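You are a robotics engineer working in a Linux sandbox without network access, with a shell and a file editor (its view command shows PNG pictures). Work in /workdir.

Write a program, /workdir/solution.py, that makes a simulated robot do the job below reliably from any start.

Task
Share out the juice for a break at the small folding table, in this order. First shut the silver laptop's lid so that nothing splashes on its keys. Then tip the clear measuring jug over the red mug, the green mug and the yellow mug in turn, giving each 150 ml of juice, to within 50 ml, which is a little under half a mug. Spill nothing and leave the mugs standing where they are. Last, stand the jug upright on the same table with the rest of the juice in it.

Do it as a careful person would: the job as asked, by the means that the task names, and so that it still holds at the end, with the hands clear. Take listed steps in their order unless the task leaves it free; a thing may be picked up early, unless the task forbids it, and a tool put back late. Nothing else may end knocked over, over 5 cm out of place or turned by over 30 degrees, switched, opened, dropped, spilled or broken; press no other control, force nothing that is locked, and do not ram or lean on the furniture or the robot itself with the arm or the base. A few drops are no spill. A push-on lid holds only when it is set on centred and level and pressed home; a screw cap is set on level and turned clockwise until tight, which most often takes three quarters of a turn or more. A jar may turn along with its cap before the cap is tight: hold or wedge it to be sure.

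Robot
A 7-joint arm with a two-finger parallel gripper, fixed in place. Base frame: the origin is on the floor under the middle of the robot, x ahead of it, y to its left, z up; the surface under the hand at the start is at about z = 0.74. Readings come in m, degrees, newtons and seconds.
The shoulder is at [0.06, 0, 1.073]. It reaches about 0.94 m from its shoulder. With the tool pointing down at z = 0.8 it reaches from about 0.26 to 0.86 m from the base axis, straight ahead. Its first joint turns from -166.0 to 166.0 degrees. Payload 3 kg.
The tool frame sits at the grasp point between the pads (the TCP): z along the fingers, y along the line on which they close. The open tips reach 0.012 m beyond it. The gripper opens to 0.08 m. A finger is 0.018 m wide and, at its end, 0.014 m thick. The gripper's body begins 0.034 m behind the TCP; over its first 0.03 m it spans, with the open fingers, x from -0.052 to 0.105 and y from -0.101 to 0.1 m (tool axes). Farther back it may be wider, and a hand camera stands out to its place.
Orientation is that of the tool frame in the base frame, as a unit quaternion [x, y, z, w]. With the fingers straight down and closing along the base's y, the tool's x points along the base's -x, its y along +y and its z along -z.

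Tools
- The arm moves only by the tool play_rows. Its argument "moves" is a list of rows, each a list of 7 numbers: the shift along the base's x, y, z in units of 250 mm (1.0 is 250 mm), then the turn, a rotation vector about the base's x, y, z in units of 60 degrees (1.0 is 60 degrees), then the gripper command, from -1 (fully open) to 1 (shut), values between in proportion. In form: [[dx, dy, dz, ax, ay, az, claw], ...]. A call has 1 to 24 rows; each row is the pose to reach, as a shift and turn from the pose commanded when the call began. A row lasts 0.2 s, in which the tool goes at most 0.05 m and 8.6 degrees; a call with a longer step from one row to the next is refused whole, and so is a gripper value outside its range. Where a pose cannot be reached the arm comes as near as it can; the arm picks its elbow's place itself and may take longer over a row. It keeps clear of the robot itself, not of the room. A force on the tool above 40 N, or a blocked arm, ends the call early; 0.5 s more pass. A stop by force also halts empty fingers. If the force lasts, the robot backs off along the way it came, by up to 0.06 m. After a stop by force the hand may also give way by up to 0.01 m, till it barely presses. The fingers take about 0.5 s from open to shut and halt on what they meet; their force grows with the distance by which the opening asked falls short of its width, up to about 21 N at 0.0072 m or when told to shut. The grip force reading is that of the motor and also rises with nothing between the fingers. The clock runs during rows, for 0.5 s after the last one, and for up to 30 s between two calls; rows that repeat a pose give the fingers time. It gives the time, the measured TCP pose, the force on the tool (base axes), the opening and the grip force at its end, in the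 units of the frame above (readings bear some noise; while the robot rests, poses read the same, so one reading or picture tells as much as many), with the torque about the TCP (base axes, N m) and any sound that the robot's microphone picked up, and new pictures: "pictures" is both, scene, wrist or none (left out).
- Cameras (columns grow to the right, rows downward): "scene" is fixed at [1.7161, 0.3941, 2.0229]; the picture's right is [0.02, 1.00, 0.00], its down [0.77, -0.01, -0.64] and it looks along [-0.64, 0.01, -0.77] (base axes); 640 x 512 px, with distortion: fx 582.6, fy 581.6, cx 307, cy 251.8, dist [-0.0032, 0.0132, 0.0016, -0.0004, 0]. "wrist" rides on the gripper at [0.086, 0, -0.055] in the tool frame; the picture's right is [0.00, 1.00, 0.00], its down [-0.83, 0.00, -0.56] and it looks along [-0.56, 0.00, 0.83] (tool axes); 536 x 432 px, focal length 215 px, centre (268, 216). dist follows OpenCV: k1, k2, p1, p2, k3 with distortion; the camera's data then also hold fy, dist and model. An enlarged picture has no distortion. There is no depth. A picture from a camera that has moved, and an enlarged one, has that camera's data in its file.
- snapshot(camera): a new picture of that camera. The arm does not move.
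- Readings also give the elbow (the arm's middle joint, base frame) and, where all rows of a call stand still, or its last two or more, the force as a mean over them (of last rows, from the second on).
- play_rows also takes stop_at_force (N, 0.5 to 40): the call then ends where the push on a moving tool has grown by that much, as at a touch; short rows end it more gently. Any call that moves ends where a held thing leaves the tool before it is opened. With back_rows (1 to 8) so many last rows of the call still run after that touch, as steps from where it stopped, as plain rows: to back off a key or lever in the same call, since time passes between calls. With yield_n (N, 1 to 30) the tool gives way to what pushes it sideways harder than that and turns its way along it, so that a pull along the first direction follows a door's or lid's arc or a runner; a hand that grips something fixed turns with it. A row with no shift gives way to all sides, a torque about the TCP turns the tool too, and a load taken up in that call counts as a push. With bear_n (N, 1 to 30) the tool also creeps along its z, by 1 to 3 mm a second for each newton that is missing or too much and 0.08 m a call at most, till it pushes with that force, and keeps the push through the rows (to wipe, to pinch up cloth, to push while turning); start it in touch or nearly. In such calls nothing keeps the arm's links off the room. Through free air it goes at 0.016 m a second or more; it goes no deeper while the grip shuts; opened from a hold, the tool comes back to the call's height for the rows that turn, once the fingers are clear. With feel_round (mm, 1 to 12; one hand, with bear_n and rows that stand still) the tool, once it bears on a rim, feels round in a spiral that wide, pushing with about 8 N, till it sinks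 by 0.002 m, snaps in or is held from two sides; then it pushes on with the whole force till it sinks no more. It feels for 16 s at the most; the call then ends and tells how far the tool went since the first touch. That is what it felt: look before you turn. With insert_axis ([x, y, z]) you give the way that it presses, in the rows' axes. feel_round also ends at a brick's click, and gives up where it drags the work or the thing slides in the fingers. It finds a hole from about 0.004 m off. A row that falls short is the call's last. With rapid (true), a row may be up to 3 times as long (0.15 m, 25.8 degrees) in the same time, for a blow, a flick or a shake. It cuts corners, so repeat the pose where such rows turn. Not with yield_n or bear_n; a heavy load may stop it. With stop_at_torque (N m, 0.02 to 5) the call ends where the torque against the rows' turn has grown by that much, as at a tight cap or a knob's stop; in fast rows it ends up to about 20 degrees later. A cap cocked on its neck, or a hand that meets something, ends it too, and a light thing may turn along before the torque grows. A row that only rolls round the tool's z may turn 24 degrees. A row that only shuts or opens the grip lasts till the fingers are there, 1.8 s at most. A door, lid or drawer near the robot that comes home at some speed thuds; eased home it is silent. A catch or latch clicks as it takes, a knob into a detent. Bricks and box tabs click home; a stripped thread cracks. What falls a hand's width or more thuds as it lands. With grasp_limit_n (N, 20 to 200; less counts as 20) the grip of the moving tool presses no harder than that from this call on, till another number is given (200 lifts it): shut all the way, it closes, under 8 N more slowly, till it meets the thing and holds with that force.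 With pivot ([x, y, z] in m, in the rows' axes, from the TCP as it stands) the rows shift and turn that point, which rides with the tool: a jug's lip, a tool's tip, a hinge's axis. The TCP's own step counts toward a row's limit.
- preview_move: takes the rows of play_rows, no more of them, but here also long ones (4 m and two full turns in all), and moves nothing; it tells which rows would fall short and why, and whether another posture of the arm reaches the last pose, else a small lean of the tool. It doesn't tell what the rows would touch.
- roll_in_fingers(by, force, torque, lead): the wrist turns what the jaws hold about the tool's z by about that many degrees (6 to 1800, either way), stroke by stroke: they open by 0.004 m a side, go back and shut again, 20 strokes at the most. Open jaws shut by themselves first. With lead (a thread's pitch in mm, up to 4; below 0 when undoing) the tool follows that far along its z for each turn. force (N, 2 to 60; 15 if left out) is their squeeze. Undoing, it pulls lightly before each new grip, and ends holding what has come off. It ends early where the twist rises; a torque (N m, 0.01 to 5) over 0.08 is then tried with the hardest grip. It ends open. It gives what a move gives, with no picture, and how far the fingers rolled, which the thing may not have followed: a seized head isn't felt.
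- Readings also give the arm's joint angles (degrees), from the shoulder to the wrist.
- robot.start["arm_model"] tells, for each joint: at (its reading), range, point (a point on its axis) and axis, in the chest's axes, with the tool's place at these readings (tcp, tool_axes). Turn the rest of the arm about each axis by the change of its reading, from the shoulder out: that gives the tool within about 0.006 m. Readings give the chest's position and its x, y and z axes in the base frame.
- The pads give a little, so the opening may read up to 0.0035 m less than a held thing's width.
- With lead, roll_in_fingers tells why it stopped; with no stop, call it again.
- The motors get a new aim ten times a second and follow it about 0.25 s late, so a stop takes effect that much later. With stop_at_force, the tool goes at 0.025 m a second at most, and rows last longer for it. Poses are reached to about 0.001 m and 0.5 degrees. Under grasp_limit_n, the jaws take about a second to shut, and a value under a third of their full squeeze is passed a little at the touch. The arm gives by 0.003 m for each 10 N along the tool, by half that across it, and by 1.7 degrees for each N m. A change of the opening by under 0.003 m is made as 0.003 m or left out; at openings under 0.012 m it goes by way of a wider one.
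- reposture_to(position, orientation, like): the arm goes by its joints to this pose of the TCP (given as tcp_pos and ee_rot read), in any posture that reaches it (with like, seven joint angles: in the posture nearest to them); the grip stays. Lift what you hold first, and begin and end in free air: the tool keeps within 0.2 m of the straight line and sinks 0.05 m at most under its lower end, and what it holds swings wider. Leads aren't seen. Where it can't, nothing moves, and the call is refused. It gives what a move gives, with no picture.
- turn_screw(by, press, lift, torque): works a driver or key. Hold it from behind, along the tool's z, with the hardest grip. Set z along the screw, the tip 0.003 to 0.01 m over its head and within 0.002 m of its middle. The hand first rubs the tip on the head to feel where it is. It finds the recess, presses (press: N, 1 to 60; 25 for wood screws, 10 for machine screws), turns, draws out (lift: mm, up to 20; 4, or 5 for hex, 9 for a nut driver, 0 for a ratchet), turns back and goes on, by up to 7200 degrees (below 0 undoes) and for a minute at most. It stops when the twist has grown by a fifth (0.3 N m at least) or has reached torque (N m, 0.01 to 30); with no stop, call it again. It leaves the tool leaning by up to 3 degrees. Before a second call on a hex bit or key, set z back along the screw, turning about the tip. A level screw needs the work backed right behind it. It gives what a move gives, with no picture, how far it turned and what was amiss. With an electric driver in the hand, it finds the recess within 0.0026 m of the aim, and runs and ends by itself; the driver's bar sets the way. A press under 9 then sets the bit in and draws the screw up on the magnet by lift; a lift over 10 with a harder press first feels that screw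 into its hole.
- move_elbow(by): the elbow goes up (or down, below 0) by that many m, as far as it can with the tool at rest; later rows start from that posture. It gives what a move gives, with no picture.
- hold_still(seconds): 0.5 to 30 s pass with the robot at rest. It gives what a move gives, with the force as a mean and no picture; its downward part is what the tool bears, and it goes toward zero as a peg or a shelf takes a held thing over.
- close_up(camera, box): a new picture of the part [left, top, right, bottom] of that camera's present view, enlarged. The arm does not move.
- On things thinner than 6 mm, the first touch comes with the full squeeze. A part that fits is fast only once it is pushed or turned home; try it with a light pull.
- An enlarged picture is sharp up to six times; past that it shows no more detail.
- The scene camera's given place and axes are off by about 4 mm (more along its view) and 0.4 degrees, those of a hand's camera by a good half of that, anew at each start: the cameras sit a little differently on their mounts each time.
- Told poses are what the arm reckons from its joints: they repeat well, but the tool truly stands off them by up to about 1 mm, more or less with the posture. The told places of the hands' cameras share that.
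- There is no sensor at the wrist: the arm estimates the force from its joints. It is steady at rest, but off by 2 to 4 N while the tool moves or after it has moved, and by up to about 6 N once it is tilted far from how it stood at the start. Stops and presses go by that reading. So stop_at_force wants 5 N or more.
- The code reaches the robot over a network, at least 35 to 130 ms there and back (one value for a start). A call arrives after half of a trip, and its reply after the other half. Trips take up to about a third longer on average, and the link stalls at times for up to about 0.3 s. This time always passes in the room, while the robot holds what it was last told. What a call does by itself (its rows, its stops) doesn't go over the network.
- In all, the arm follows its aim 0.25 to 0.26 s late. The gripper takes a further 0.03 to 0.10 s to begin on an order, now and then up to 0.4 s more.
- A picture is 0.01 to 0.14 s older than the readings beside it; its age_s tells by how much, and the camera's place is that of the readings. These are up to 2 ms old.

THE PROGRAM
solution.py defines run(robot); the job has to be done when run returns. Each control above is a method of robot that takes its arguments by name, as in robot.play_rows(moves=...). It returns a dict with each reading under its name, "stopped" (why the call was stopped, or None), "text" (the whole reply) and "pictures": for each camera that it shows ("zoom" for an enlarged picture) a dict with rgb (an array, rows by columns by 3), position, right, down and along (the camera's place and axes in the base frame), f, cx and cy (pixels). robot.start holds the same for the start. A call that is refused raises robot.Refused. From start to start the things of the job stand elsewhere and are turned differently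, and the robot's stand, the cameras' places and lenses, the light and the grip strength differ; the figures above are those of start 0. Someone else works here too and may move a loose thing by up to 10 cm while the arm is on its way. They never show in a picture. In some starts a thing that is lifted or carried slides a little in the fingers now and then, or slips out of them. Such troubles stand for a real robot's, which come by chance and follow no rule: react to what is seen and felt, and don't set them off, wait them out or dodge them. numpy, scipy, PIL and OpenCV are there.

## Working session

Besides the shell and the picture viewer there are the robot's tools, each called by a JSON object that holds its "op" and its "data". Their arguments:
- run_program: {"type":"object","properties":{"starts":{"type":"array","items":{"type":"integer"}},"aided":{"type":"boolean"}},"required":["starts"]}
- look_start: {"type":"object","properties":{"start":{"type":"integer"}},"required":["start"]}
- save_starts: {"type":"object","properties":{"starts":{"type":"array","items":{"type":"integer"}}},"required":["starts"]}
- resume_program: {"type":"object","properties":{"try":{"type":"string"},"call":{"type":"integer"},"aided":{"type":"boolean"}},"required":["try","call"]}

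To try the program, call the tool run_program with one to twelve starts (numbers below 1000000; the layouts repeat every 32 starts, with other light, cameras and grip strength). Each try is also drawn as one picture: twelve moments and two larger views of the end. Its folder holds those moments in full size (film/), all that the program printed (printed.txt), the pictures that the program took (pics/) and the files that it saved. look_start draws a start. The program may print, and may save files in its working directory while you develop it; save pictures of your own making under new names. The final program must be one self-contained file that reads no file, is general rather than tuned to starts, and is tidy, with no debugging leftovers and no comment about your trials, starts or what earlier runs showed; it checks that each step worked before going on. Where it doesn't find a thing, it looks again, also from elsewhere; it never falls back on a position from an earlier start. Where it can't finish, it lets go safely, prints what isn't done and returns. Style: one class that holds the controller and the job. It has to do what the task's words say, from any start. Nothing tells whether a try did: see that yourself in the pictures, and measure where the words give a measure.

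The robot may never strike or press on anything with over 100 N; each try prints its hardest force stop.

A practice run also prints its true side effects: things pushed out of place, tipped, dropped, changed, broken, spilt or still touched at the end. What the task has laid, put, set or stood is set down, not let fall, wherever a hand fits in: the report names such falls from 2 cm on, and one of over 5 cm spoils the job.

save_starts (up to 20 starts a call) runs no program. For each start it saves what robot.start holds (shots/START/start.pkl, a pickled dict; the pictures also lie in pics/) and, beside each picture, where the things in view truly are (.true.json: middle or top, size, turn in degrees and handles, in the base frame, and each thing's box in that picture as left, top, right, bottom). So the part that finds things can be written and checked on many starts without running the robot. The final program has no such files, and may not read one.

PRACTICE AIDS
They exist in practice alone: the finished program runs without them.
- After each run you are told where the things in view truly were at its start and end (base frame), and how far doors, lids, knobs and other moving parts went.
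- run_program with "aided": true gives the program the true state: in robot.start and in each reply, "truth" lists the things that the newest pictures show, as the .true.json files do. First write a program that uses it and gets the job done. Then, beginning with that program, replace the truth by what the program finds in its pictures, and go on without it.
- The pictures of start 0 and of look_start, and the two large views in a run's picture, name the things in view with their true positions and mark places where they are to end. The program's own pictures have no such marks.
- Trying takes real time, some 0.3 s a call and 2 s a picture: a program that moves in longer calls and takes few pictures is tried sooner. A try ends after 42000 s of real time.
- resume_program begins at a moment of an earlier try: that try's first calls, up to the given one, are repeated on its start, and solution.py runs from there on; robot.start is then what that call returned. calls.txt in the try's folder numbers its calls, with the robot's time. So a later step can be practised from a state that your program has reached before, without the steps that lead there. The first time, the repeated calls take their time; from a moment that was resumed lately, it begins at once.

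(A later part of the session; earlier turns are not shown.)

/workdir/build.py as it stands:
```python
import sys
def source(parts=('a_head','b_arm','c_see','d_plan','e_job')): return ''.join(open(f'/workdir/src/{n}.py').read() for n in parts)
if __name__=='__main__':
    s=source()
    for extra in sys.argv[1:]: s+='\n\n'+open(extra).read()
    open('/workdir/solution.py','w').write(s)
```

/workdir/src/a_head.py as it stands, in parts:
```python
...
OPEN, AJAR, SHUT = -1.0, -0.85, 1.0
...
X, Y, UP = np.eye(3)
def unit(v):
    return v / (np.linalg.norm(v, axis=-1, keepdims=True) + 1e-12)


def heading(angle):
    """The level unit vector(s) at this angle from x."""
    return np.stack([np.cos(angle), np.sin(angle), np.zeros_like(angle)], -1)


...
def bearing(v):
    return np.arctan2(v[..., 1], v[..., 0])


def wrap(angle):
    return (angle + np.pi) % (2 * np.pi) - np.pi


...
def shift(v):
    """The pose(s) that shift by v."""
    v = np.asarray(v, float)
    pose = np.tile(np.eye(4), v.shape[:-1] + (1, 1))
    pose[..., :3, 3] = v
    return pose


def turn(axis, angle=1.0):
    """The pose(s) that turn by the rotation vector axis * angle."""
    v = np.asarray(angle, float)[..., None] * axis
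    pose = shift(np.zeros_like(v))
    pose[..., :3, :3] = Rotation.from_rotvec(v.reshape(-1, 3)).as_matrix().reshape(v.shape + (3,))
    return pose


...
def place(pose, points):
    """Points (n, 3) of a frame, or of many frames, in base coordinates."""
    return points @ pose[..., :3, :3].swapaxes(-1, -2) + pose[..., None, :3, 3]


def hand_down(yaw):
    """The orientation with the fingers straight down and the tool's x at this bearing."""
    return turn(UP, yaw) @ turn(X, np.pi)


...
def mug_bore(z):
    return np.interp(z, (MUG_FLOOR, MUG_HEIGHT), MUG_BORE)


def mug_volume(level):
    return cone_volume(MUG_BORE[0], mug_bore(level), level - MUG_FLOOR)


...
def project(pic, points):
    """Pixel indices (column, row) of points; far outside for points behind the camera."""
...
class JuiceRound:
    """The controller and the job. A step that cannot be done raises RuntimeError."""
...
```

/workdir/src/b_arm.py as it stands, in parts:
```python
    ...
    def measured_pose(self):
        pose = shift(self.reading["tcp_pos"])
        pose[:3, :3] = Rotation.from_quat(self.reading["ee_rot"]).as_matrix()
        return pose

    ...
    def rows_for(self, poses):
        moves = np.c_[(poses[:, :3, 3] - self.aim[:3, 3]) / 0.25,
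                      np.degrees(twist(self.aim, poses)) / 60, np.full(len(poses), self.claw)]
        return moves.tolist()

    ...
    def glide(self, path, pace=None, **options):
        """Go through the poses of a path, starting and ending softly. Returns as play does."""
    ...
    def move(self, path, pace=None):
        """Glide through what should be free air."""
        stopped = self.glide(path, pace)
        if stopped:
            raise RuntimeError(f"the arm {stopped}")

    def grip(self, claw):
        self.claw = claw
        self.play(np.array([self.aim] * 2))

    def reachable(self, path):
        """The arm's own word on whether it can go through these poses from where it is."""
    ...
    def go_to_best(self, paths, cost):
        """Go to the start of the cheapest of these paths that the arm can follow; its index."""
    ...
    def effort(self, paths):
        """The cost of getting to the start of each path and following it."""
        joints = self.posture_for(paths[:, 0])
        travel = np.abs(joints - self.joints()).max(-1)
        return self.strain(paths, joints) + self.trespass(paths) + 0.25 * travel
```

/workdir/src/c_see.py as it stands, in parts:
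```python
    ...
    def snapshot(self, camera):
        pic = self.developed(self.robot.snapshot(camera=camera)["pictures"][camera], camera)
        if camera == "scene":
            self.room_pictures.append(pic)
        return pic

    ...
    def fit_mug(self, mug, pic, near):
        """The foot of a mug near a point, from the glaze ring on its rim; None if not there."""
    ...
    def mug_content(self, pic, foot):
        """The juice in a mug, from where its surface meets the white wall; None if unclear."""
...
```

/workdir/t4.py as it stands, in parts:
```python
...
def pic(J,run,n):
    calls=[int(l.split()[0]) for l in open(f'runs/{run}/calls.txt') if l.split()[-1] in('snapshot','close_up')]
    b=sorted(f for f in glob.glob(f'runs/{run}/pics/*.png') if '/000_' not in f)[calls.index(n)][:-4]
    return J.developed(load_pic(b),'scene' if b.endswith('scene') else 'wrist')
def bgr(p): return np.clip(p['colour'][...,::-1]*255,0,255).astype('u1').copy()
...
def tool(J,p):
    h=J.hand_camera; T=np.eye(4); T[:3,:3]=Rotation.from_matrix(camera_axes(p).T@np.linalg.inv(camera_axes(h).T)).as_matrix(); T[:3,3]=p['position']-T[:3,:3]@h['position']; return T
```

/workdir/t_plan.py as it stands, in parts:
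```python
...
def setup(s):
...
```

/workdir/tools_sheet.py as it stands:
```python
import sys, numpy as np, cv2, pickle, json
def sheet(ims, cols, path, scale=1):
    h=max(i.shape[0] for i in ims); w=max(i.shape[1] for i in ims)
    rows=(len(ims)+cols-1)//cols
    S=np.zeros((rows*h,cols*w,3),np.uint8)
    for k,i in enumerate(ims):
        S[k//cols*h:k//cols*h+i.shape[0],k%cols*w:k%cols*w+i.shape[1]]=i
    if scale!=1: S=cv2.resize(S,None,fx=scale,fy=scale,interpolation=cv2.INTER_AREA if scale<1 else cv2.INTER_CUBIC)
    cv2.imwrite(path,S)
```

```bash
cd /workdir && cat > exp1.py <<'E'
PHI=np.radians(6); DUR=75
def run(robot):
    import pickle
    J=JuiceRound(robot); pr=robot.play_rows; data=[]
    class W:
        Refused=robot.Refused; start=robot.start; preview_move=staticmethod(robot.preview_move); snapshot=staticmethod(robot.snapshot)
        @staticmethod
        def play_rows(**k):
            o=pr(**k)
            if o['stopped']: print('STOP',o['clock'],o['stopped'][:70],o['tcp_pos'],o['wrist_force'])
            return o
    J.robot=W
    def truth(o): return next((t for t in o.get('truth',[]) if t['name']=='measuring jug'),None)
    t=truth(robot.start); J.move(shift(max(0,1.05-J.aim[2,3])*UP)@J.aim)
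    if t is None: t=truth(robot.snapshot(camera='scene'))
    for attempt in range(4):
        t=truth(J.reading) or t
        a=np.radians(t['yaw']); foot=np.r_[t['centre'][:2],.74]-.015*heading(a); J.places['jug']=foot
        J.on_table+=[foot+.3*X,foot+.3*Y,foot-.3*Y]
        jug=shift(foot)@turn(UP,a); G=[]
        for side in(1,-1):
            G.append(jug@shift([.0545,0,.1185])@turn(Y,PHI)@shift([.0245,0,-.006])@hand_down(side*np.pi/2))
        paths=shift(np.outer([0.11,0.055,0,0.05],UP))@np.array(G)[:,None]; J.claw=AJAR
        k=J.go_to_best(paths,J.effort(paths)); above,near,grasp,lifted=paths[k]
        J.move(near); t2=truth(J.reading)
        if t2 and np.linalg.norm(np.array(t2['centre'])-t['centre'])>.004: print('MOVED',t['centre'],t2['centre'],J.reading['clock']); J.move(above); continue
        if J.glide(grasp,(.005,1.),stop_at_force=8): print('short by',(J.reading['tcp_pos']-grasp[:3,3]).round(4))
        F0=np.array(J.reading['wrist_force'])
        rows=np.array(J.rows_for(np.array([J.aim]*10))); rows[:,6]=1-np.array([.066,.060,.056,.052,.048,.044,.044,0,0,0])/.04
        J.reading=W.play_rows(moves=rows.tolist()); J.claw=SHUT; print('closed',J.reading['clock'],J.reading['grip_width'],(J.reading['wrist_force']-F0).round(1).tolist())
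        if not J.glide(lifted,(.008,1.)): break
        print('lost; jug',truth(J.reading)); J.glide(above); J.grip(AJAR)
    J.hold=np.linalg.inv(grasp)@jug; last=[None]
    def note(tag,force=False):
        s=robot.snapshot(camera='wrist'); o=J.reading; t=truth(s)
        if t is None: return True
        F=J.measured_pose()@J.hold; Fi=np.linalg.inv(F)
        c,h=place(Fi,np.array([t['centre'],t['handles'][0]]))*1e3; v=np.r_[c,h]
        data.append(dict(pic=s['pictures']['wrist'],tool=J.measured_pose(),truth=t,hold=J.hold,w=o['grip_width']))
        line=f"{tag} t={o['clock']:.1f} c={(c-[15,0,72.5]).round(0).tolist()} h={(h-[95,0,80]).round(0).tolist()} yaw={np.degrees(wrap(np.radians(t['yaw'])-bearing(F[:3,0]))):.0f} sag={t['tilt']-np.degrees(np.arccos(min(1,F[2,2]))):.1f} w={o['grip_width']} g={o['grasp_force']}"
        if force or last[0] is None or np.abs(v-last[0]).max()>3: print(line); last[0]=v
        return o['grip_width']>.045 and not o['stopped'] and h[2]>80-21
    ok=note('lift',True); t0=J.reading['clock']; n=0; rng=np.random.default_rng(0)
    base=shift(.075*UP)@J.aim; J.glide(base,(.01,1.)); inw=unit((J.shoulder+.55*heading(bearing(foot-J.shoulder)-.35)-foot)*[1,1,0])
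    while ok and J.reading['clock']-t0<DUR:
        n+=1; g=shift(rng.uniform(0,.15)*inw)@base@J.hold@shift([0,0,.1])@turn(UP,rng.uniform(-.5,.5))@turn(Y,-np.radians(28)*(n%2))@shift([0,0,-.1])@np.linalg.inv(J.hold)
        if not J.reachable(g[None]): continue
        J.glide(g); ok=note('tilt' if n%2 else 'move',n<2)
    note('end',True); pickle.dump(dict(start={k:v for k,v in robot.start.items()},data=data),open('hold.pkl','wb'))
    if J.reading['grip_width']>.01:
        J.glide(base); J.glide(shift(-.06*UP)@base); J.glide(shift(-.135*UP)@base,(.004,1.),stop_at_force=6); J.grip(AJAR); J.glide(base)
E
python build.py exp1.py; cat > t11.py <<'E'
from t4 import *
ims=[]
for s,items in((2,((100,'red'),(148,'red'),(118,'green'),(151,'green'))),(26,((87,'green'),(120,'green'),(105,'yellow'),(123,'yellow')))):
  J=setup(s)
  for n,m in items:
    p=pic(J,f'012_start{s}',n); f=J.fit_mug(m,p,J.places[m]); v=J.mug_content(p,f); z=np.interp(v,mug_volume(np.linspace(.008,.095)),np.linspace(.008,.095))
    # unwrap the far wall: rows = level (20 px per mm), columns = azimuth
    az=bearing(f-p['position'])+np.radians(np.linspace(-70,70,440)); lv=np.linspace(z+.012,z-.012,400)[:,None,None]
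    px=project(p,f+mug_bore(lv)*heading(az)+lv*UP).astype('f4'); im=cv2.remap(bgr(p),px[...,0],px[...,1],cv2.INTER_CUBIC)
    for k in range(-10,11,2): im[200+int(k*400/24),:14+14*(k==0)]=(255,0,0); im[200+int(k*400/24),-14:]=(255,0,0)
    cv2.putText(im,f'{s} {m} {v:.0f} z={z*1e3:.1f}',(30,20),0,.6,(0,0,0),2); ims.append(im)
sheet(ims,4,'v/a.png')
E
python t11.py
```

```text
(no output)
```

View /workdir/v/a.png

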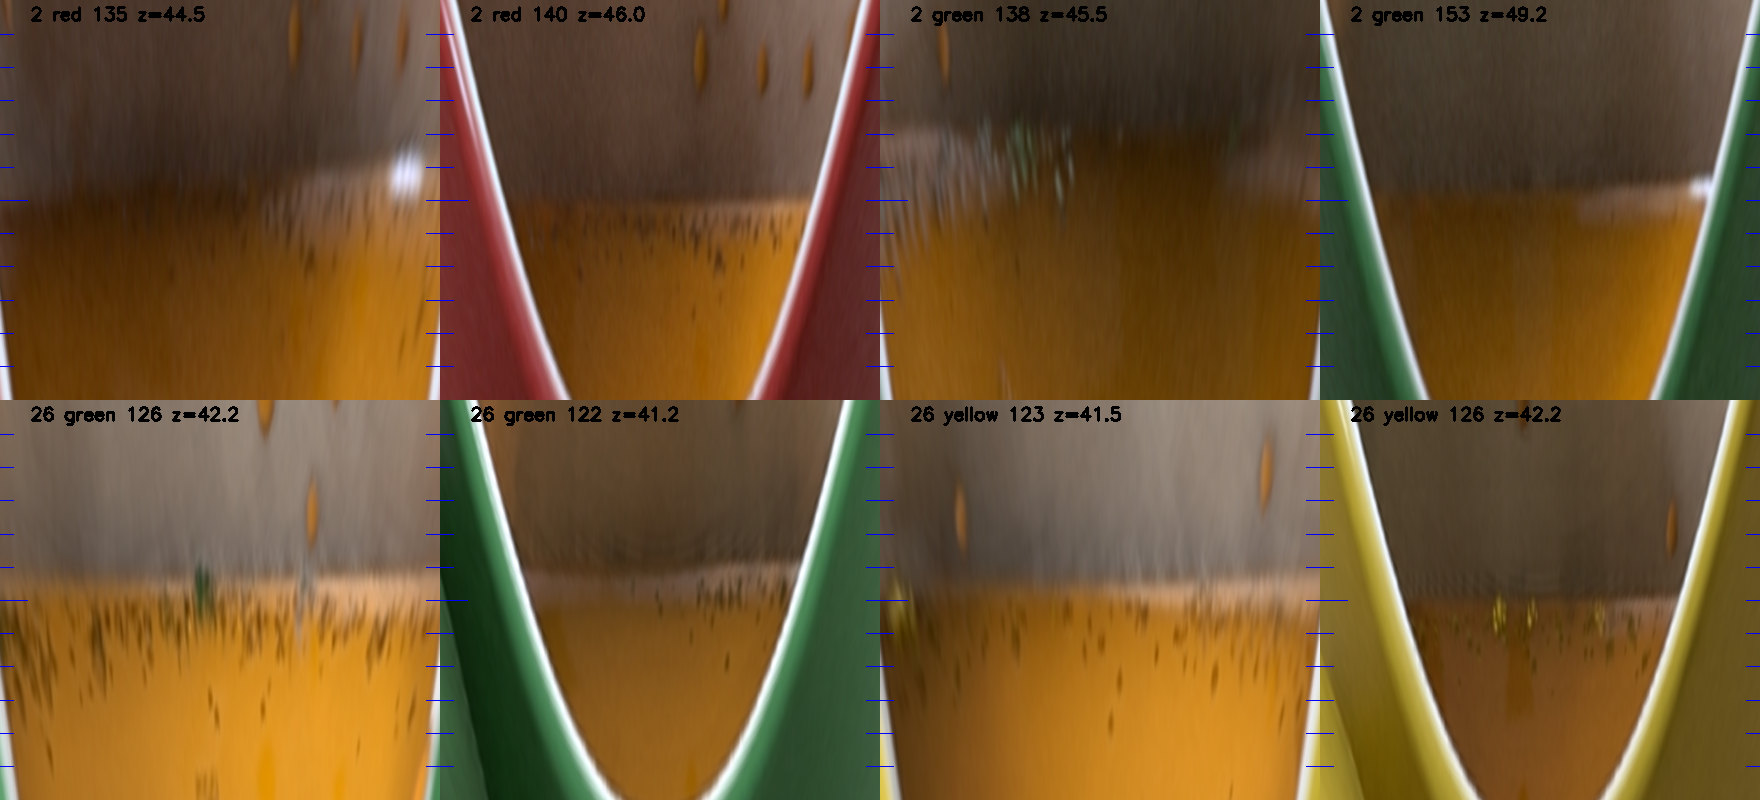

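{"op": "run_program", "data": {"starts": [10,31,6,7,8,9,11,12], "aided": true}}

```text
start 10: the program ran to its end; ended at 100 s after 99 calls; force stops 0; side effects: none; picture: runs/015_start10/film.png
truly, at the start (base frame, m): laptop lid middle [0.802, 0.405, 0.822], turned to 37.5 degrees (shut 0.0, open 125.0); measuring jug middle [0.345, 0.496, 0.812], turned -71.0 degrees; mug middle [0.553, 0.387, 0.787], turned 151.0 degrees; mug middle [0.623, 0.135, 0.787], turned -106.0 degrees; mug middle [0.244, 0.339, 0.787], turned -2.0 degrees; far studio speaker middle [-0.13, 0.54, 1.025], turned 150.0 degrees
truly, at the end (base frame, m): laptop lid middle [0.802, 0.405, 0.822], turned to 37.5 degrees (shut 0.0, open 125.0); measuring jug middle [0.344, 0.497, 0.812], turned -74.0 degrees; mug middle [0.553, 0.387, 0.787], turned 151.0 degrees; mug middle [0.623, 0.135, 0.787], turned -106.0 degrees; mug middle [0.244, 0.339, 0.787], turned -2.0 degrees
truly, parts that move: laptop lid turns from 0 (shut) to 125 (open) degrees: 37.5 at the start, 37.5 to 37.5 on the way, 37.5 at the end
closed 13.4 0.0486 [0.0, 0.2, 0.4]
lift t=15.3 c=[2.0, -0.0, -0.0] h=[2.0, -1.0, -1.0] yaw=-0 sag=-0.2 w=0.0486 g=24.1
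tilt t=19.8 c=[1.0, -0.0, -1.0] h=[2.0, -0.0, -2.0] yaw=-1 sag=-0.5 w=0.0486 g=25.1
tilt t=25.8 c=[-1.0, -1.0, -8.0] h=[-1.0, -5.0, -10.0] yaw=-3 sag=-1.9 w=0.0479 g=22.1
end t=90.5 c=[-0.0, -1.0, -8.0] h=[0.0, -4.0, -10.0] yaw=-3 sag=0.5 w=0.0479 g=22.3
STOP 97.5 stopped in row 15: the force on the tool changed by as much as was ask [0.3657, 0.4353, 0.8587] [0.3, -1.9, -4.5]

start 31: the program ran to its end; ended at 104 s after 99 calls; force stops 0; side effects: none; picture: runs/015_start31/film.png
truly, at the start (base frame, m): laptop lid middle [0.802, 0.505, 0.822], turned to 37.5 degrees (shut 0.0, open 125.0); measuring jug middle [0.294, 0.599, 0.812], turned -9.0 degrees; mug middle [0.507, 0.667, 0.787], turned 4.0 degrees; mug middle [0.484, 0.279, 0.787], turned -20.0 degrees; mug middle [0.306, 0.235, 0.787], turned 52.0 degrees; small folding table top [0.74, 0.44, 0.74], turned -180.0 degrees
truly, at the end (base frame, m): laptop lid middle [0.802, 0.505, 0.822], turned to 37.5 degrees (shut 0.0, open 125.0); measuring jug middle [0.292, 0.6, 0.812], turned -4.0 degrees; mug middle [0.507, 0.667, 0.787], turned 4.0 degrees
truly, parts that move: laptop lid turns from 0 (shut) to 125 (open) degrees: 37.5 at the start, 37.5 to 37.5 on the way, 37.5 at the end
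closed 15.4 0.0488 [-0.4, 2.1, -1.3]
lift t=17.4 c=[2.0, -0.0, -0.0] h=[2.0, 0.0, -1.0] yaw=-0 sag=-0.0 w=0.0488 g=32.3
tilt t=21.9 c=[-0.0, 0.0, -3.0] h=[1.0, 0.0, -5.0] yaw=0 sag=-1.9 w=0.048 g=30.4
move t=57.4 c=[-0.0, 0.0, -7.0] h=[-0.0, 4.0, -10.0] yaw=3 sag=1.6 w=0.0476 g=28.8
tilt t=76.0 c=[-2.0, 1.0, -10.0] h=[-1.0, 7.0, -13.0] yaw=5 sag=-2.0 w=0.0476 g=28.3
move t=94.1 c=[-0.0, 1.0, -12.0] h=[-1.0, 9.0, -16.0] yaw=5 sag=1.8 w=0.0472 g=27.6
end t=94.1 c=[-0.0, 1.0, -13.0] h=[-1.0, 8.0, -16.0] yaw=5 sag=1.8 w=0.0472 g=27.6
STOP 101.0 stopped in row 14: the force on the tool changed by as much as was ask [0.3569, 0.5892, 0.8636] [0.8, -0.3, -6.1]

start 6: the program ran to its end; ended at 95 s after 90 calls; force stops 0; side effects: none; picture: runs/015_start6/film.png
truly, at the start (base frame, m): laptop lid middle [0.802, 0.454, 0.822], turned to 37.5 degrees (shut 0.0, open 125.0); measuring jug middle [0.304, 0.57, 0.812], turned -22.0 degrees; mug middle [0.481, 0.584, 0.787], turned 108.0 degrees; mug middle [0.363, 0.373, 0.787], turned -87.0 degrees; mug middle [0.426, 0.19, 0.787], turned -175.0 degrees; small folding table top [0.74, 0.39, 0.74], turned 180.0 degrees
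truly, at the end (base frame, m): laptop lid middle [0.802, 0.454, 0.822], turned to 37.5 degrees (shut 0.0, open 125.0); measuring jug middle [0.299, 0.571, 0.812], turned -31.0 degrees; mug middle [0.481, 0.584, 0.787], turned 108.0 degrees; mug middle [0.363, 0.373, 0.787], turned -87.0 degrees; mug middle [0.426, 0.19, 0.787], turned -175.0 degrees
truly, parts that move: laptop lid turns from 0 (shut) to 125 (open) degrees: 37.5 at the start, 37.5 to 37.5 on the way, 37.5 at the end
closed 13.8 0.0484 [0.0, 0.9, 0.7]
lift t=15.8 c=[1.0, 0.0, -0.0] h=[1.0, -1.0, -1.0] yaw=-0 sag=-0.2 w=0.0484 g=33.3
tilt t=20.4 c=[0.0, 0.0, 1.0] h=[1.0, 0.0, -1.0] yaw=-1 sag=-0.7 w=0.0484 g=33.0
move t=22.8 c=[-1.0, 0.0, -3.0] h=[-1.0, -2.0, -6.0] yaw=-2 sag=1.8 w=0.0478 g=31.7
move t=28.9 c=[-2.0, -0.0, -6.0] h=[-1.0, -5.0, -9.0] yaw=-3 sag=1.9 w=0.0476 g=30.6
tilt t=63.6 c=[-1.0, -1.0, -9.0] h=[-1.0, -9.0, -12.0] yaw=-6 sag=-1.7 w=0.0473 g=29.5
tilt t=79.9 c=[-3.0, -2.0, -14.0] h=[-3.0, -12.0, -16.0] yaw=-8 sag=-1.9 w=0.0467 g=27.6
tilt t=84.7 c=[-4.0, -2.0, -18.0] h=[-5.0, -15.0, -24.0] yaw=-10 sag=-3.7 w=0.0455 g=31.6
end t=84.7 c=[-4.0, -2.0, -19.0] h=[-5.0, -15.0, -24.0] yaw=-10 sag=-3.7 w=0.0455 g=31.6
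STOP 92.0 stopped in row 13: the force on the tool changed by as much as was ask [0.3632, 0.5464, 0.8702] [0.0, -0.8, -5.0]

start 7: the program ran to its end; ended at 104 s after 96 calls; force stops 0; side effects: none; picture: runs/015_start7/film.png
truly, at the start (base frame, m): laptop lid middle [0.802, 0.454, 0.822], turned to 37.5 degrees (shut 0.0, open 125.0); measuring jug middle [0.332, 0.479, 0.812], turned 139.0 degrees; mug middle [0.51, 0.586, 0.787], turned -108.0 degrees; mug middle [0.556, 0.277, 0.787], turned 40.0 degrees; mug middle [0.307, 0.224, 0.787], turned 9.0 degrees; small folding table top [0.74, 0.39, 0.74], turned 180.0 degrees
truly, at the end (base frame, m): laptop lid middle [0.802, 0.454, 0.822], turned to 37.5 degrees (shut 0.0, open 125.0); measuring jug middle [0.334, 0.477, 0.812], turned 148.0 degrees; mug middle [0.51, 0.586, 0.787], turned -108.0 degrees; mug middle [0.556, 0.277, 0.787], turned 40.0 degrees; mug middle [0.307, 0.224, 0.787], turned 9.0 degrees; small folding table top [0.74, 0.39, 0.74], turned 180.0 degrees
truly, parts that move: laptop lid turns from 0 (shut) to 125 (open) degrees: 37.5 at the start, 37.5 to 37.5 on the way, 37.5 at the end
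closed 14.8 0.0485 [1.4, -0.4, -0.6]
lift t=16.9 c=[0.0, -0.0, 1.0] h=[0.0, 0.0, -0.0] yaw=-0 sag=-0.5 w=0.0485 g=38.5
tilt t=21.5 c=[-1.0, 0.0, -2.0] h=[-1.0, 1.0, -5.0] yaw=0 sag=-2.7 w=0.0481 g=36.7
tilt t=39.3 c=[-2.0, 1.0, -5.0] h=[-1.0, 4.0, -9.0] yaw=4 sag=-1.9 w=0.0476 g=34.9
tilt t=44.4 c=[-2.0, 1.0, -8.0] h=[-2.0, 8.0, -11.0] yaw=6 sag=-2.6 w=0.0474 g=33.4
tilt t=49.5 c=[-2.0, 2.0, -11.0] h=[-3.0, 10.0, -15.0] yaw=8 sag=-2.5 w=0.0469 g=32.4
tilt t=66.0 c=[-3.0, 1.0, -16.0] h=[-3.0, 14.0, -19.0] yaw=10 sag=-2.4 w=0.0465 g=38.6
end t=93.3 c=[-3.0, 1.0, -16.0] h=[-3.0, 14.0, -19.0] yaw=10 sag=-2.5 w=0.0465 g=38.8
STOP 101.1 stopped in row 13: the force on the tool changed by as much as was ask [0.2846, 0.5212, 0.867] [0.0, 0.8, -3.3]

start 8: the program ran to its end; ended at 101 s after 99 calls; force stops 0; side effects: none; picture: runs/015_start8/film.png
truly, at the start (base frame, m): laptop lid middle [0.802, 0.554, 0.822], turned to 37.5 degrees (shut 0.0, open 125.0); measuring jug middle [0.334, 0.68, 0.812], turned -94.0 degrees; mug middle [0.549, 0.551, 0.787], turned 81.0 degrees; mug middle [0.31, 0.489, 0.787], turned 158.0 degrees; mug middle [0.355, 0.294, 0.787], turned -76.0 degrees; small folding table top [0.74, 0.49, 0.74], turned 180.0 degrees
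truly, at the end (base frame, m): laptop lid middle [0.802, 0.554, 0.822], turned to 37.5 degrees (shut 0.0, open 125.0); measuring jug middle [0.335, 0.684, 0.812], turned -94.0 degrees; mug middle [0.549, 0.551, 0.787], turned 81.0 degrees; mug middle [0.31, 0.489, 0.787], turned 158.0 degrees; mug middle [0.355, 0.294, 0.787], turned -76.0 degrees
truly, parts that move: laptop lid turns from 0 (shut) to 125 (open) degrees: 37.5 at the start, 37.5 to 37.5 on the way, 37.5 at the end
closed 12.8 0.0485 [-1.2, -0.6, 0.7]
lift t=14.8 c=[1.0, -0.0, -0.0] h=[1.0, -0.0, -1.0] yaw=0 sag=-0.4 w=0.0483 g=42.1
tilt t=19.2 c=[-0.0, -0.0, -0.0] h=[1.0, 0.0, -0.0] yaw=0 sag=-0.6 w=0.0483 g=42.1
tilt t=56.4 c=[-1.0, 0.0, -3.0] h=[-1.0, 0.0, -6.0] yaw=0 sag=-1.8 w=0.0481 g=39.9
move t=64.7 c=[-1.0, 0.0, -7.0] h=[-1.0, 1.0, -10.0] yaw=1 sag=1.8 w=0.0479 g=40.4
end t=91.0 c=[-1.0, 1.0, -6.0] h=[-2.0, 1.0, -10.0] yaw=1 sag=1.8 w=0.0479 g=39.8
STOP 98.0 stopped in row 15: the force on the tool changed by as much as was ask [0.3296, 0.617, 0.8578] [-0.2, 0.9, -4.7]

start 9: the program ran to its end; ended at 102 s after 99 calls; force stops 0; side effects: none; picture: runs/015_start9/film.png
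truly, at the start (base frame, m): laptop lid middle [0.802, 0.454, 0.822], turned to 37.5 degrees (shut 0.0, open 125.0); measuring jug middle [0.328, 0.465, 0.812], turned -12.0 degrees; mug middle [0.533, 0.605, 0.787], turned 30.0 degrees; mug middle [0.536, 0.286, 0.787], turned 108.0 degrees; mug middle [0.351, 0.231, 0.787], turned -175.0 degrees; small folding table top [0.74, 0.39, 0.74], turned 180.0 degrees
truly, at the end (base frame, m): laptop lid middle [0.802, 0.454, 0.822], turned to 37.5 degrees (shut 0.0, open 125.0); measuring jug middle [0.328, 0.464, 0.812], turned -12.0 degrees; mug middle [0.533, 0.605, 0.787], turned 30.0 degrees; mug middle [0.536, 0.286, 0.787], turned 108.0 degrees; mug middle [0.351, 0.231, 0.787], turned -175.0 degrees
truly, parts that move: laptop lid turns from 0 (shut) to 125 (open) degrees: 37.5 at the start, 37.5 to 37.5 on the way, 37.5 at the end
closed 14.1 0.0486 [-0.3, 0.5, -0.1]
lift t=16.1 c=[0.0, 0.0, -1.0] h=[0.0, -1.0, -2.0] yaw=-1 sag=-0.2 w=0.0486 g=35.3
tilt t=20.6 c=[0.0, -1.0, -1.0] h=[0.0, -1.0, -1.0] yaw=-1 sag=-0.6 w=0.0486 g=35.3
end t=91.3 c=[1.0, -1.0, -0.0] h=[1.0, -1.0, -2.0] yaw=-0 sag=-0.2 w=0.0486 g=35.2
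STOP 98.7 stopped in row 17: the force on the tool changed by as much as was ask [0.391, 0.4523, 0.8505] [1.4, -0.1, -4.8]

start 11: the program ran to its end; ended at 101 s after 99 calls; force stops 0; side effects: none; picture: runs/015_start11/film.png
truly, at the start (base frame, m): laptop lid middle [0.802, 0.405, 0.822], turned to 37.5 degrees (shut 0.0, open 125.0); measuring jug middle [0.256, 0.517, 0.812], turned -79.0 degrees; mug middle [0.545, 0.446, 0.787], turned -109.0 degrees; mug middle [0.544, 0.293, 0.787], turned -118.0 degrees; mug middle [0.316, 0.309, 0.787], turned 7.0 degrees; small folding table top [0.74, 0.34, 0.74], turned -180.0 degrees
truly, at the end (base frame, m): laptop lid middle [0.802, 0.405, 0.822], turned to 37.5 degrees (shut 0.0, open 125.0); measuring jug middle [0.256, 0.517, 0.812], turned -78.0 degrees; mug middle [0.545, 0.446, 0.787], turned -109.0 degrees; mug middle [0.544, 0.293, 0.787], turned -118.0 degrees; mug middle [0.316, 0.309, 0.787], turned 7.0 degrees; small folding table top [0.74, 0.34, 0.74], turned -180.0 degrees; far studio speaker middle [-0.13, 0.54, 1.025], turned 150.0 degrees
truly, parts that move: laptop lid turns from 0 (shut) to 125 (open) degrees: 37.5 at the start, 37.5 to 37.5 on the way, 37.5 at the end
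closed 13.2 0.0488 [0.0, 0.3, 0.3]
lift t=15.2 c=[-0.0, -0.0, -0.0] h=[0.0, 0.0, -1.0] yaw=1 sag=-0.4 w=0.0485 g=26.1
tilt t=19.7 c=[0.0, -0.0, -0.0] h=[1.0, 1.0, -1.0] yaw=1 sag=-0.8 w=0.0485 g=26.2
end t=90.9 c=[0.0, -0.0, -1.0] h=[1.0, 0.0, -1.0] yaw=1 sag=-0.6 w=0.0485 g=26.4
STOP 98.3 stopped in row 16: the force on the tool changed by as much as was ask [0.2686, 0.4546, 0.8504] [-1.2, -2.0, -5.2]

start 12: the program ran to its end; ended at 105 s after 93 calls; force stops 0; side effects: none; picture: runs/015_start12/film.png
truly, at the start (base frame, m): laptop lid middle [0.802, 0.455, 0.822], turned to 37.5 degrees (shut 0.0, open 125.0); measuring jug middle [0.34, 0.585, 0.812], turned -16.0 degrees; mug middle [0.566, 0.544, 0.787], turned -79.0 degrees; mug middle [0.532, 0.389, 0.787], turned -9.0 degrees; mug middle [0.337, 0.182, 0.787], turned 35.0 degrees; small folding table top [0.74, 0.39, 0.74], turned -180.0 degrees; far studio speaker middle [-0.13, 0.59, 1.025], turned 150.0 degrees
truly, at the end (base frame, m): laptop lid middle [0.802, 0.455, 0.822], turned to 37.5 degrees (shut 0.0, open 125.0); measuring jug middle [0.338, 0.587, 0.812], turned -17.0 degrees; mug middle [0.566, 0.544, 0.787], turned -79.0 degrees; mug middle [0.532, 0.389, 0.787], turned -9.0 degrees; mug middle [0.337, 0.182, 0.787], turned 35.0 degrees; slim keyboard box middle [0.78, 0.6, 0.746], turned -179.0 degrees
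truly, parts that move: laptop lid turns from 0 (shut) to 125 (open) degrees: 37.5 at the start, 37.5 to 37.5 on the way, 37.5 at the end; mesh office chair backrest turns from 0 (shut) to 18 (open) degrees: -0 at the start, -0 to -0 on the way, -0 at the end
closed 14.7 0.0485 [-1.7, -0.9, 1.0]
lift t=16.7 c=[-0.0, -1.0, 1.0] h=[0.0, -2.0, 1.0] yaw=0 sag=-0.2 w=0.0485 g=37.5
tilt t=21.5 c=[1.0, 0.0, 0.0] h=[1.0, 0.0, -1.0] yaw=0 sag=-0.8 w=0.0485 g=37.5
move t=37.0 c=[-1.0, 0.0, -2.0] h=[-0.0, -1.0, -5.0] yaw=-1 sag=1.9 w=0.048 g=35.0
tilt t=62.5 c=[-2.0, -0.0, -5.0] h=[-1.0, -0.0, -9.0] yaw=0 sag=-2.1 w=0.0479 g=35.0
end t=94.1 c=[-2.0, -0.0, -5.0] h=[-1.0, -0.0, -8.0] yaw=-0 sag=1.8 w=0.0479 g=35.3
STOP 101.9 stopped in row 15: the force on the tool changed by as much as was ask [0.4015, 0.5682, 0.8558] [2.0, 0.9, -6.5]
```

```bash
cd /workdir; ls; wc -l src/*.py dev.py build.py; cat src/a_head.py
```

```text
__pycache__
build.py
dev.py
exp1.py
lib.py
meas.py
pics
rect.py
runs
shots
solution.py
src
src_011
start0
t1.py
t10.py
t11.py
t2.py
t3.py
t4.py
t5.py
t6.py
t7.py
t8.py
t9.py
t_plan.py
tools_sheet.py
v
  240 src/a_head.py
  218 src/b_arm.py
  435 src/c_see.py
   97 src/d_plan.py
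  327 src/e_job.py
   94 dev.py
    6 build.py
 1417 total
"""Shut the laptop, pour 150 ml of juice into each mug and stand the jug back on the table.

Poses are 4 x 4 matrices in the base frame; lengths are in m, volumes in ml and angles in
radians, except for the jug's tilt, which is in degrees.

The jug is held from above with one finger inside its rim and the other outside its handle:
a pinch on the sides of the handle alone cannot bear the twist of a full jug.
"""
import itertools

import cv2
import numpy as np
from scipy.ndimage import gaussian_filter1d, map_coordinates
from scipy.optimize import least_squares
from scipy.spatial import ConvexHull
from scipy.spatial.transform import Rotation

# The job.
MUGS = ("red", "green", "yellow")
SERVING, TOLERANCE = 150.0, 50.0
TOP_UP_BELOW = 120.0
TABLE_HEIGHT = 0.74

# Hue range (degrees), least saturation and least brightness of each colour.
COLOURS = {"red": (-15, 12, 0.38, 0.10), "green": (90, 155, 0.18, 0.06),
           "yellow": (40, 66, 0.42, 0.20), "juice": (19, 39, 0.19, 0.35),
           "juice in a mug": (17, 42, 0.5, 0.06)}

# A mug. Its glaze ends in a ring on top of the rim.
MUG_RADIUS, MUG_HEIGHT, MUG_GLAZE_RING = 0.039, 0.095, 0.0384
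MUG_BORE, MUG_FLOOR = (0.0338, 0.036), 0.008
MUG_HANDLE_REACH, MUG_HANDLE_TOP = 0.078, 0.084

# The jug, in its own frame: origin under its middle, x towards the handle, z up.
JUG_HEIGHT, JUG_FLOOR, JUG_WALL = 0.145, 0.003, 0.0018
JUG_BORE, JUG_TAPER = 0.0483, 0.0665
SPOUT_REACH, SPOUT_FOOT = 0.012, 0.105
LIP = np.array([-0.070, 0.0, JUG_HEIGHT])
HANDLE_SPINE = np.array([[63, 133.4], [70, 133.4], [77, 133.4], [84, 132.4], [90.8, 128.4],
                         [95.3, 120.4], [96.1, 110], [95.7, 95], [95.3, 80], [94.8, 65],
                         [94.3, 50], [93.7, 35]]) / 1000
HANDLE_HALF_WIDTH, HANDLE_HALF_DEPTH = 0.0118, 0.0057
GRIP_RADIUS, GRIP_WIDTH = 0.080, 0.0483
GRIP_SAG = np.radians(3.2)

# The laptop, in the frame of its hinge: x towards the user, y along the hinge.
LAPTOP_DEPTH, LAPTOP_HALF_WIDTH = 0.215, 0.155
HINGE_HEIGHT, LID_FACE = 0.013, 0.007
LAPTOP_HEIGHT = HINGE_HEIGHT + LID_FACE

# The hand as balls (x, y, z, radius) in the tool frame.
HAND = np.array([[0, y, -0.062, 0.03] for y in (-0.075, -0.04, 0, 0.04, 0.075)]
                + [[0, y, -0.085, 0.033] for y in (-0.07, 0.07)]
                + [[0.086, 0, -0.06, 0.025], [-0.04, 0, -0.07, 0.025],
                   [0, 0, -0.13, 0.055], [0, 0, -0.21, 0.06]])
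# The straight edges of an open finger that the hand camera sees, as pairs of ends.
FINGER_EDGES = np.array([[[9, 39.6, 9.2], [9, 54.0, 9.2]], [[9, 54.0, 9.2], [9, 54.2, -5.9]],
                         [[9, 55.4, -6.6], [9, 66.1, -22.0]], [[9, 48.7, 8.7], [9, 48.9, -5.5]],
                         [[9, 39.7, -5.5], [9, 48.9, -5.5]], [[-9, 40.3, -5.3], [-9, 48.2, -5.3]],
                         [[-9, 48.0, -5.6], [-9, 55.1, -20.6]], [[9, 47.7, -6.3], [-9, 48.3, -5.4]]]) / 1000
FINGER_TIP, PALM_DEPTH, PALM_HALF_WIDTH = 0.012, 0.034, 0.02
PALM_EDGE = np.array([0.02, 0, -0.036])  # hides all that lies behind it from the hand camera
OPEN, AJAR, SHUT = -1.0, -0.85, 1.0

# Motion: rows in a call, and the mean step of a row (m, radians) with and without the jug.
ROWS = 24
BRISK, GENTLE = (0.03, np.radians(5.3)), (0.02, np.radians(4.0))
ROOM_AROUND = 0.22

# Pouring: how far short of the brim the jug is tipped on its way in, how far past the brim it
# has to go for a brief pour (degrees), and the least height of its lip over the mug.
READY_MARGIN, TILT_BIAS, LEAST_DROP = 6.0, 5.0, 0.02
# The share of the pour's tilt in each row: up steadily, a short hold, and briskly back.
POUR_PROFILE = np.interp(np.arange(1, ROWS + 1), [0, 1, 11, 13, 19, 20, 22, 23],
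                         [0, 0.05, 0.92, 1, 1, 0.8, 0.15, 0])

X, Y, UP = np.eye(3)


def unit(v):
    return v / (np.linalg.norm(v, axis=-1, keepdims=True) + 1e-12)


def heading(angle):
    """The level unit vector(s) at this angle from x."""
    return np.stack([np.cos(angle), np.sin(angle), np.zeros_like(angle)], -1)


ROUND = heading(np.radians(np.arange(0, 360, 5)))


def grid(*axes):
    """All combinations of these values, one a row."""
    return np.stack(np.meshgrid(*axes), -1).reshape(-1, len(axes))


def bearing(v):
    return np.arctan2(v[..., 1], v[..., 0])


def wrap(angle):
    return (angle + np.pi) % (2 * np.pi) - np.pi


def ease(t):
    t = np.clip(t, 0.0, 1.0)
    return t * t * (3 - 2 * t)


def shift(v):
    """The pose(s) that shift by v."""
    v = np.asarray(v, float)
    pose = np.tile(np.eye(4), v.shape[:-1] + (1, 1))
    pose[..., :3, 3] = v
    return pose


def turn(axis, angle=1.0):
    """The pose(s) that turn by the rotation vector axis * angle."""
    v = np.asarray(angle, float)[..., None] * axis
    pose = shift(np.zeros_like(v))
    pose[..., :3, :3] = Rotation.from_rotvec(v.reshape(-1, 3)).as_matrix().reshape(v.shape + (3,))
    return pose


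def twist(start, end):
    """The rotation vector(s), in base axes, from one pose to another."""
    m = end[..., :3, :3] @ start[..., :3, :3].swapaxes(-1, -2)
    return Rotation.from_matrix(m.reshape(-1, 3, 3)).as_rotvec().reshape(m.shape[:-1])


def between(start, end, part):
    """The pose(s) that lie this part of the way from one pose to another."""
    pose = turn(twist(start, end), part) @ start
    pose[..., :3, 3] = start[..., :3, 3] + np.asarray(part)[..., None] * (end - start)[..., :3, 3]
    return pose


def place(pose, points):
    """Points (n, 3) of a frame, or of many frames, in base coordinates."""
    return points @ pose[..., :3, :3].swapaxes(-1, -2) + pose[..., None, :3, 3]


def hand_down(yaw):
    """The orientation with the fingers straight down and the tool's x at this bearing."""
    return turn(UP, yaw) @ turn(X, np.pi)


def jug_bore(z, azimuth=0.0):
    """The jug's inner radius at a height and an azimuth from the handle."""
    rise = np.clip((z - SPOUT_FOOT) / (JUG_HEIGHT - SPOUT_FOOT), 0, 1)
    spout = np.interp(np.abs(wrap(azimuth - np.pi)), np.radians([0, 4, 8, 14, 20, 28, 36, 44]),
                      [1, 0.95, 0.8, 0.54, 0.33, 0.14, 0.04, 0])
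    return JUG_BORE + JUG_TAPER * z + SPOUT_REACH * rise ** 2 * spout


def cone_volume(r0, r1, height):
    return 1e6 * np.pi * height * (r0 * r0 + r0 * r1 + r1 * r1) / 3


def jug_volume(level):
    return cone_volume(jug_bore(JUG_FLOOR), jug_bore(level), level - JUG_FLOOR)


def mug_bore(z):
    return np.interp(z, (MUG_FLOOR, MUG_HEIGHT), MUG_BORE)


def mug_volume(level):
    return cone_volume(MUG_BORE[0], mug_bore(level), level - MUG_FLOOR)


def camera_axes(pic):
    return np.array([pic["right"], pic["down"], pic["along"]])


def project(pic, points):
    """Pixel indices (column, row) of points; far outside for points behind the camera."""
    local = (points - pic["position"]) @ camera_axes(pic).T
    depth = np.maximum(local[..., 2], 1e-3)
    x, y = local[..., 0] / depth, local[..., 1] / depth
    if pic.get("dist") is not None:
        k1, k2, p1, p2, k3 = pic["dist"]
        r2 = np.minimum(x * x + y * y, 1.5)
        gain = 1 + r2 * (k1 + r2 * (k2 + r2 * k3))
        x, y = (x * gain + 2 * p1 * x * y + p2 * (r2 + 2 * x * x),
                y * gain + 2 * p2 * x * y + p1 * (r2 + 2 * y * y))
    return np.stack([pic["cx"] - 0.5 + pic["f"] * x,
                     pic["cy"] - 0.5 + pic.get("fy", pic["f"]) * y], -1)


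def sample(image, pixels):
    """The image's values at these pixel indices, zero outside it."""
    return map_coordinates(image, [pixels[..., 1], pixels[..., 0]], order=1)


def within(pic, pixels, border=0):
    height, width = pic["rgb"].shape[:2]
    return ((pixels >= border) & (pixels <= [width - 1 - border, height - 1 - border])).all(-1)


class JuiceRound:
    """The controller and the job. A step that cannot be done raises RuntimeError."""

    def __init__(self, robot):
        self.robot = robot
        self.reading = robot.start
        self.aim = self.measured_pose()
        self.claw = OPEN
        self.read_arm_model(robot.start)
        self.gains = {name: self.white_balance(pic)
                      for name, pic in robot.start["pictures"].items()}
        self.mount_error = np.zeros(3)
        told = self.carried(robot.start["pictures"]["wrist"], np.linalg.inv(self.aim))
        self.mount_error = self.fit_mount(self.developed(told, "wrist"))
        self.hand_camera = self.developed(told, "wrist")
        self.table = TABLE_HEIGHT
        self.places = {}         # thing -> the point on the table under its axis
        self.handle_gaps = {}    # mug -> the angles from each of ROUND to where its handle may be
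        self.jug_handle = 0.0    # its bearing
        self.room_pictures = [self.developed(robot.start["pictures"]["scene"], "scene")]
        self.on_table = [self.aim[:3, 3] * [1, 1, 0] + self.table * UP]  # points known to be on it
        self.laptop = None       # hinge x, y, yaw and the lid's angle
        self.hold = None         # the jug's pose in the tool frame while it is held
        self.juice = None        # what is in the jug
        self.tilt_bias = TILT_BIAS
        self.last_pour = None    # its aim, tilt and roll, until it has been measured
        self.seen_in = dict.fromkeys(MUGS)
        self.served = dict.fromkeys(MUGS, 0.0)

        z, azimuth = np.meshgrid(np.linspace(0, JUG_HEIGHT, 25),
                                 np.radians([0, 40, 70, 95, 120, 145, 165, 180, 195, 215, 240,
                                             265, 290, 320]))
        radius = jug_bore(z, azimuth) + JUG_WALL
        self.jug_skin = (radius[..., None] * heading(azimuth) + z[..., None] * UP).reshape(-1, 3)
        self.jug_skin = np.r_[self.jug_skin, np.insert(HANDLE_SPINE, 1, 0, axis=1) + 0.006 * X]
        cells = np.mgrid[-0.071:0.06:0.002, -0.059:0.06:0.002, JUG_FLOOR + 0.001:JUG_HEIGHT:0.002]
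        cells = cells.reshape(3, -1).T
        self.jug_cells = cells[np.hypot(*cells[:, :2].T) < jug_bore(cells[:, 2], bearing(cells))]
```

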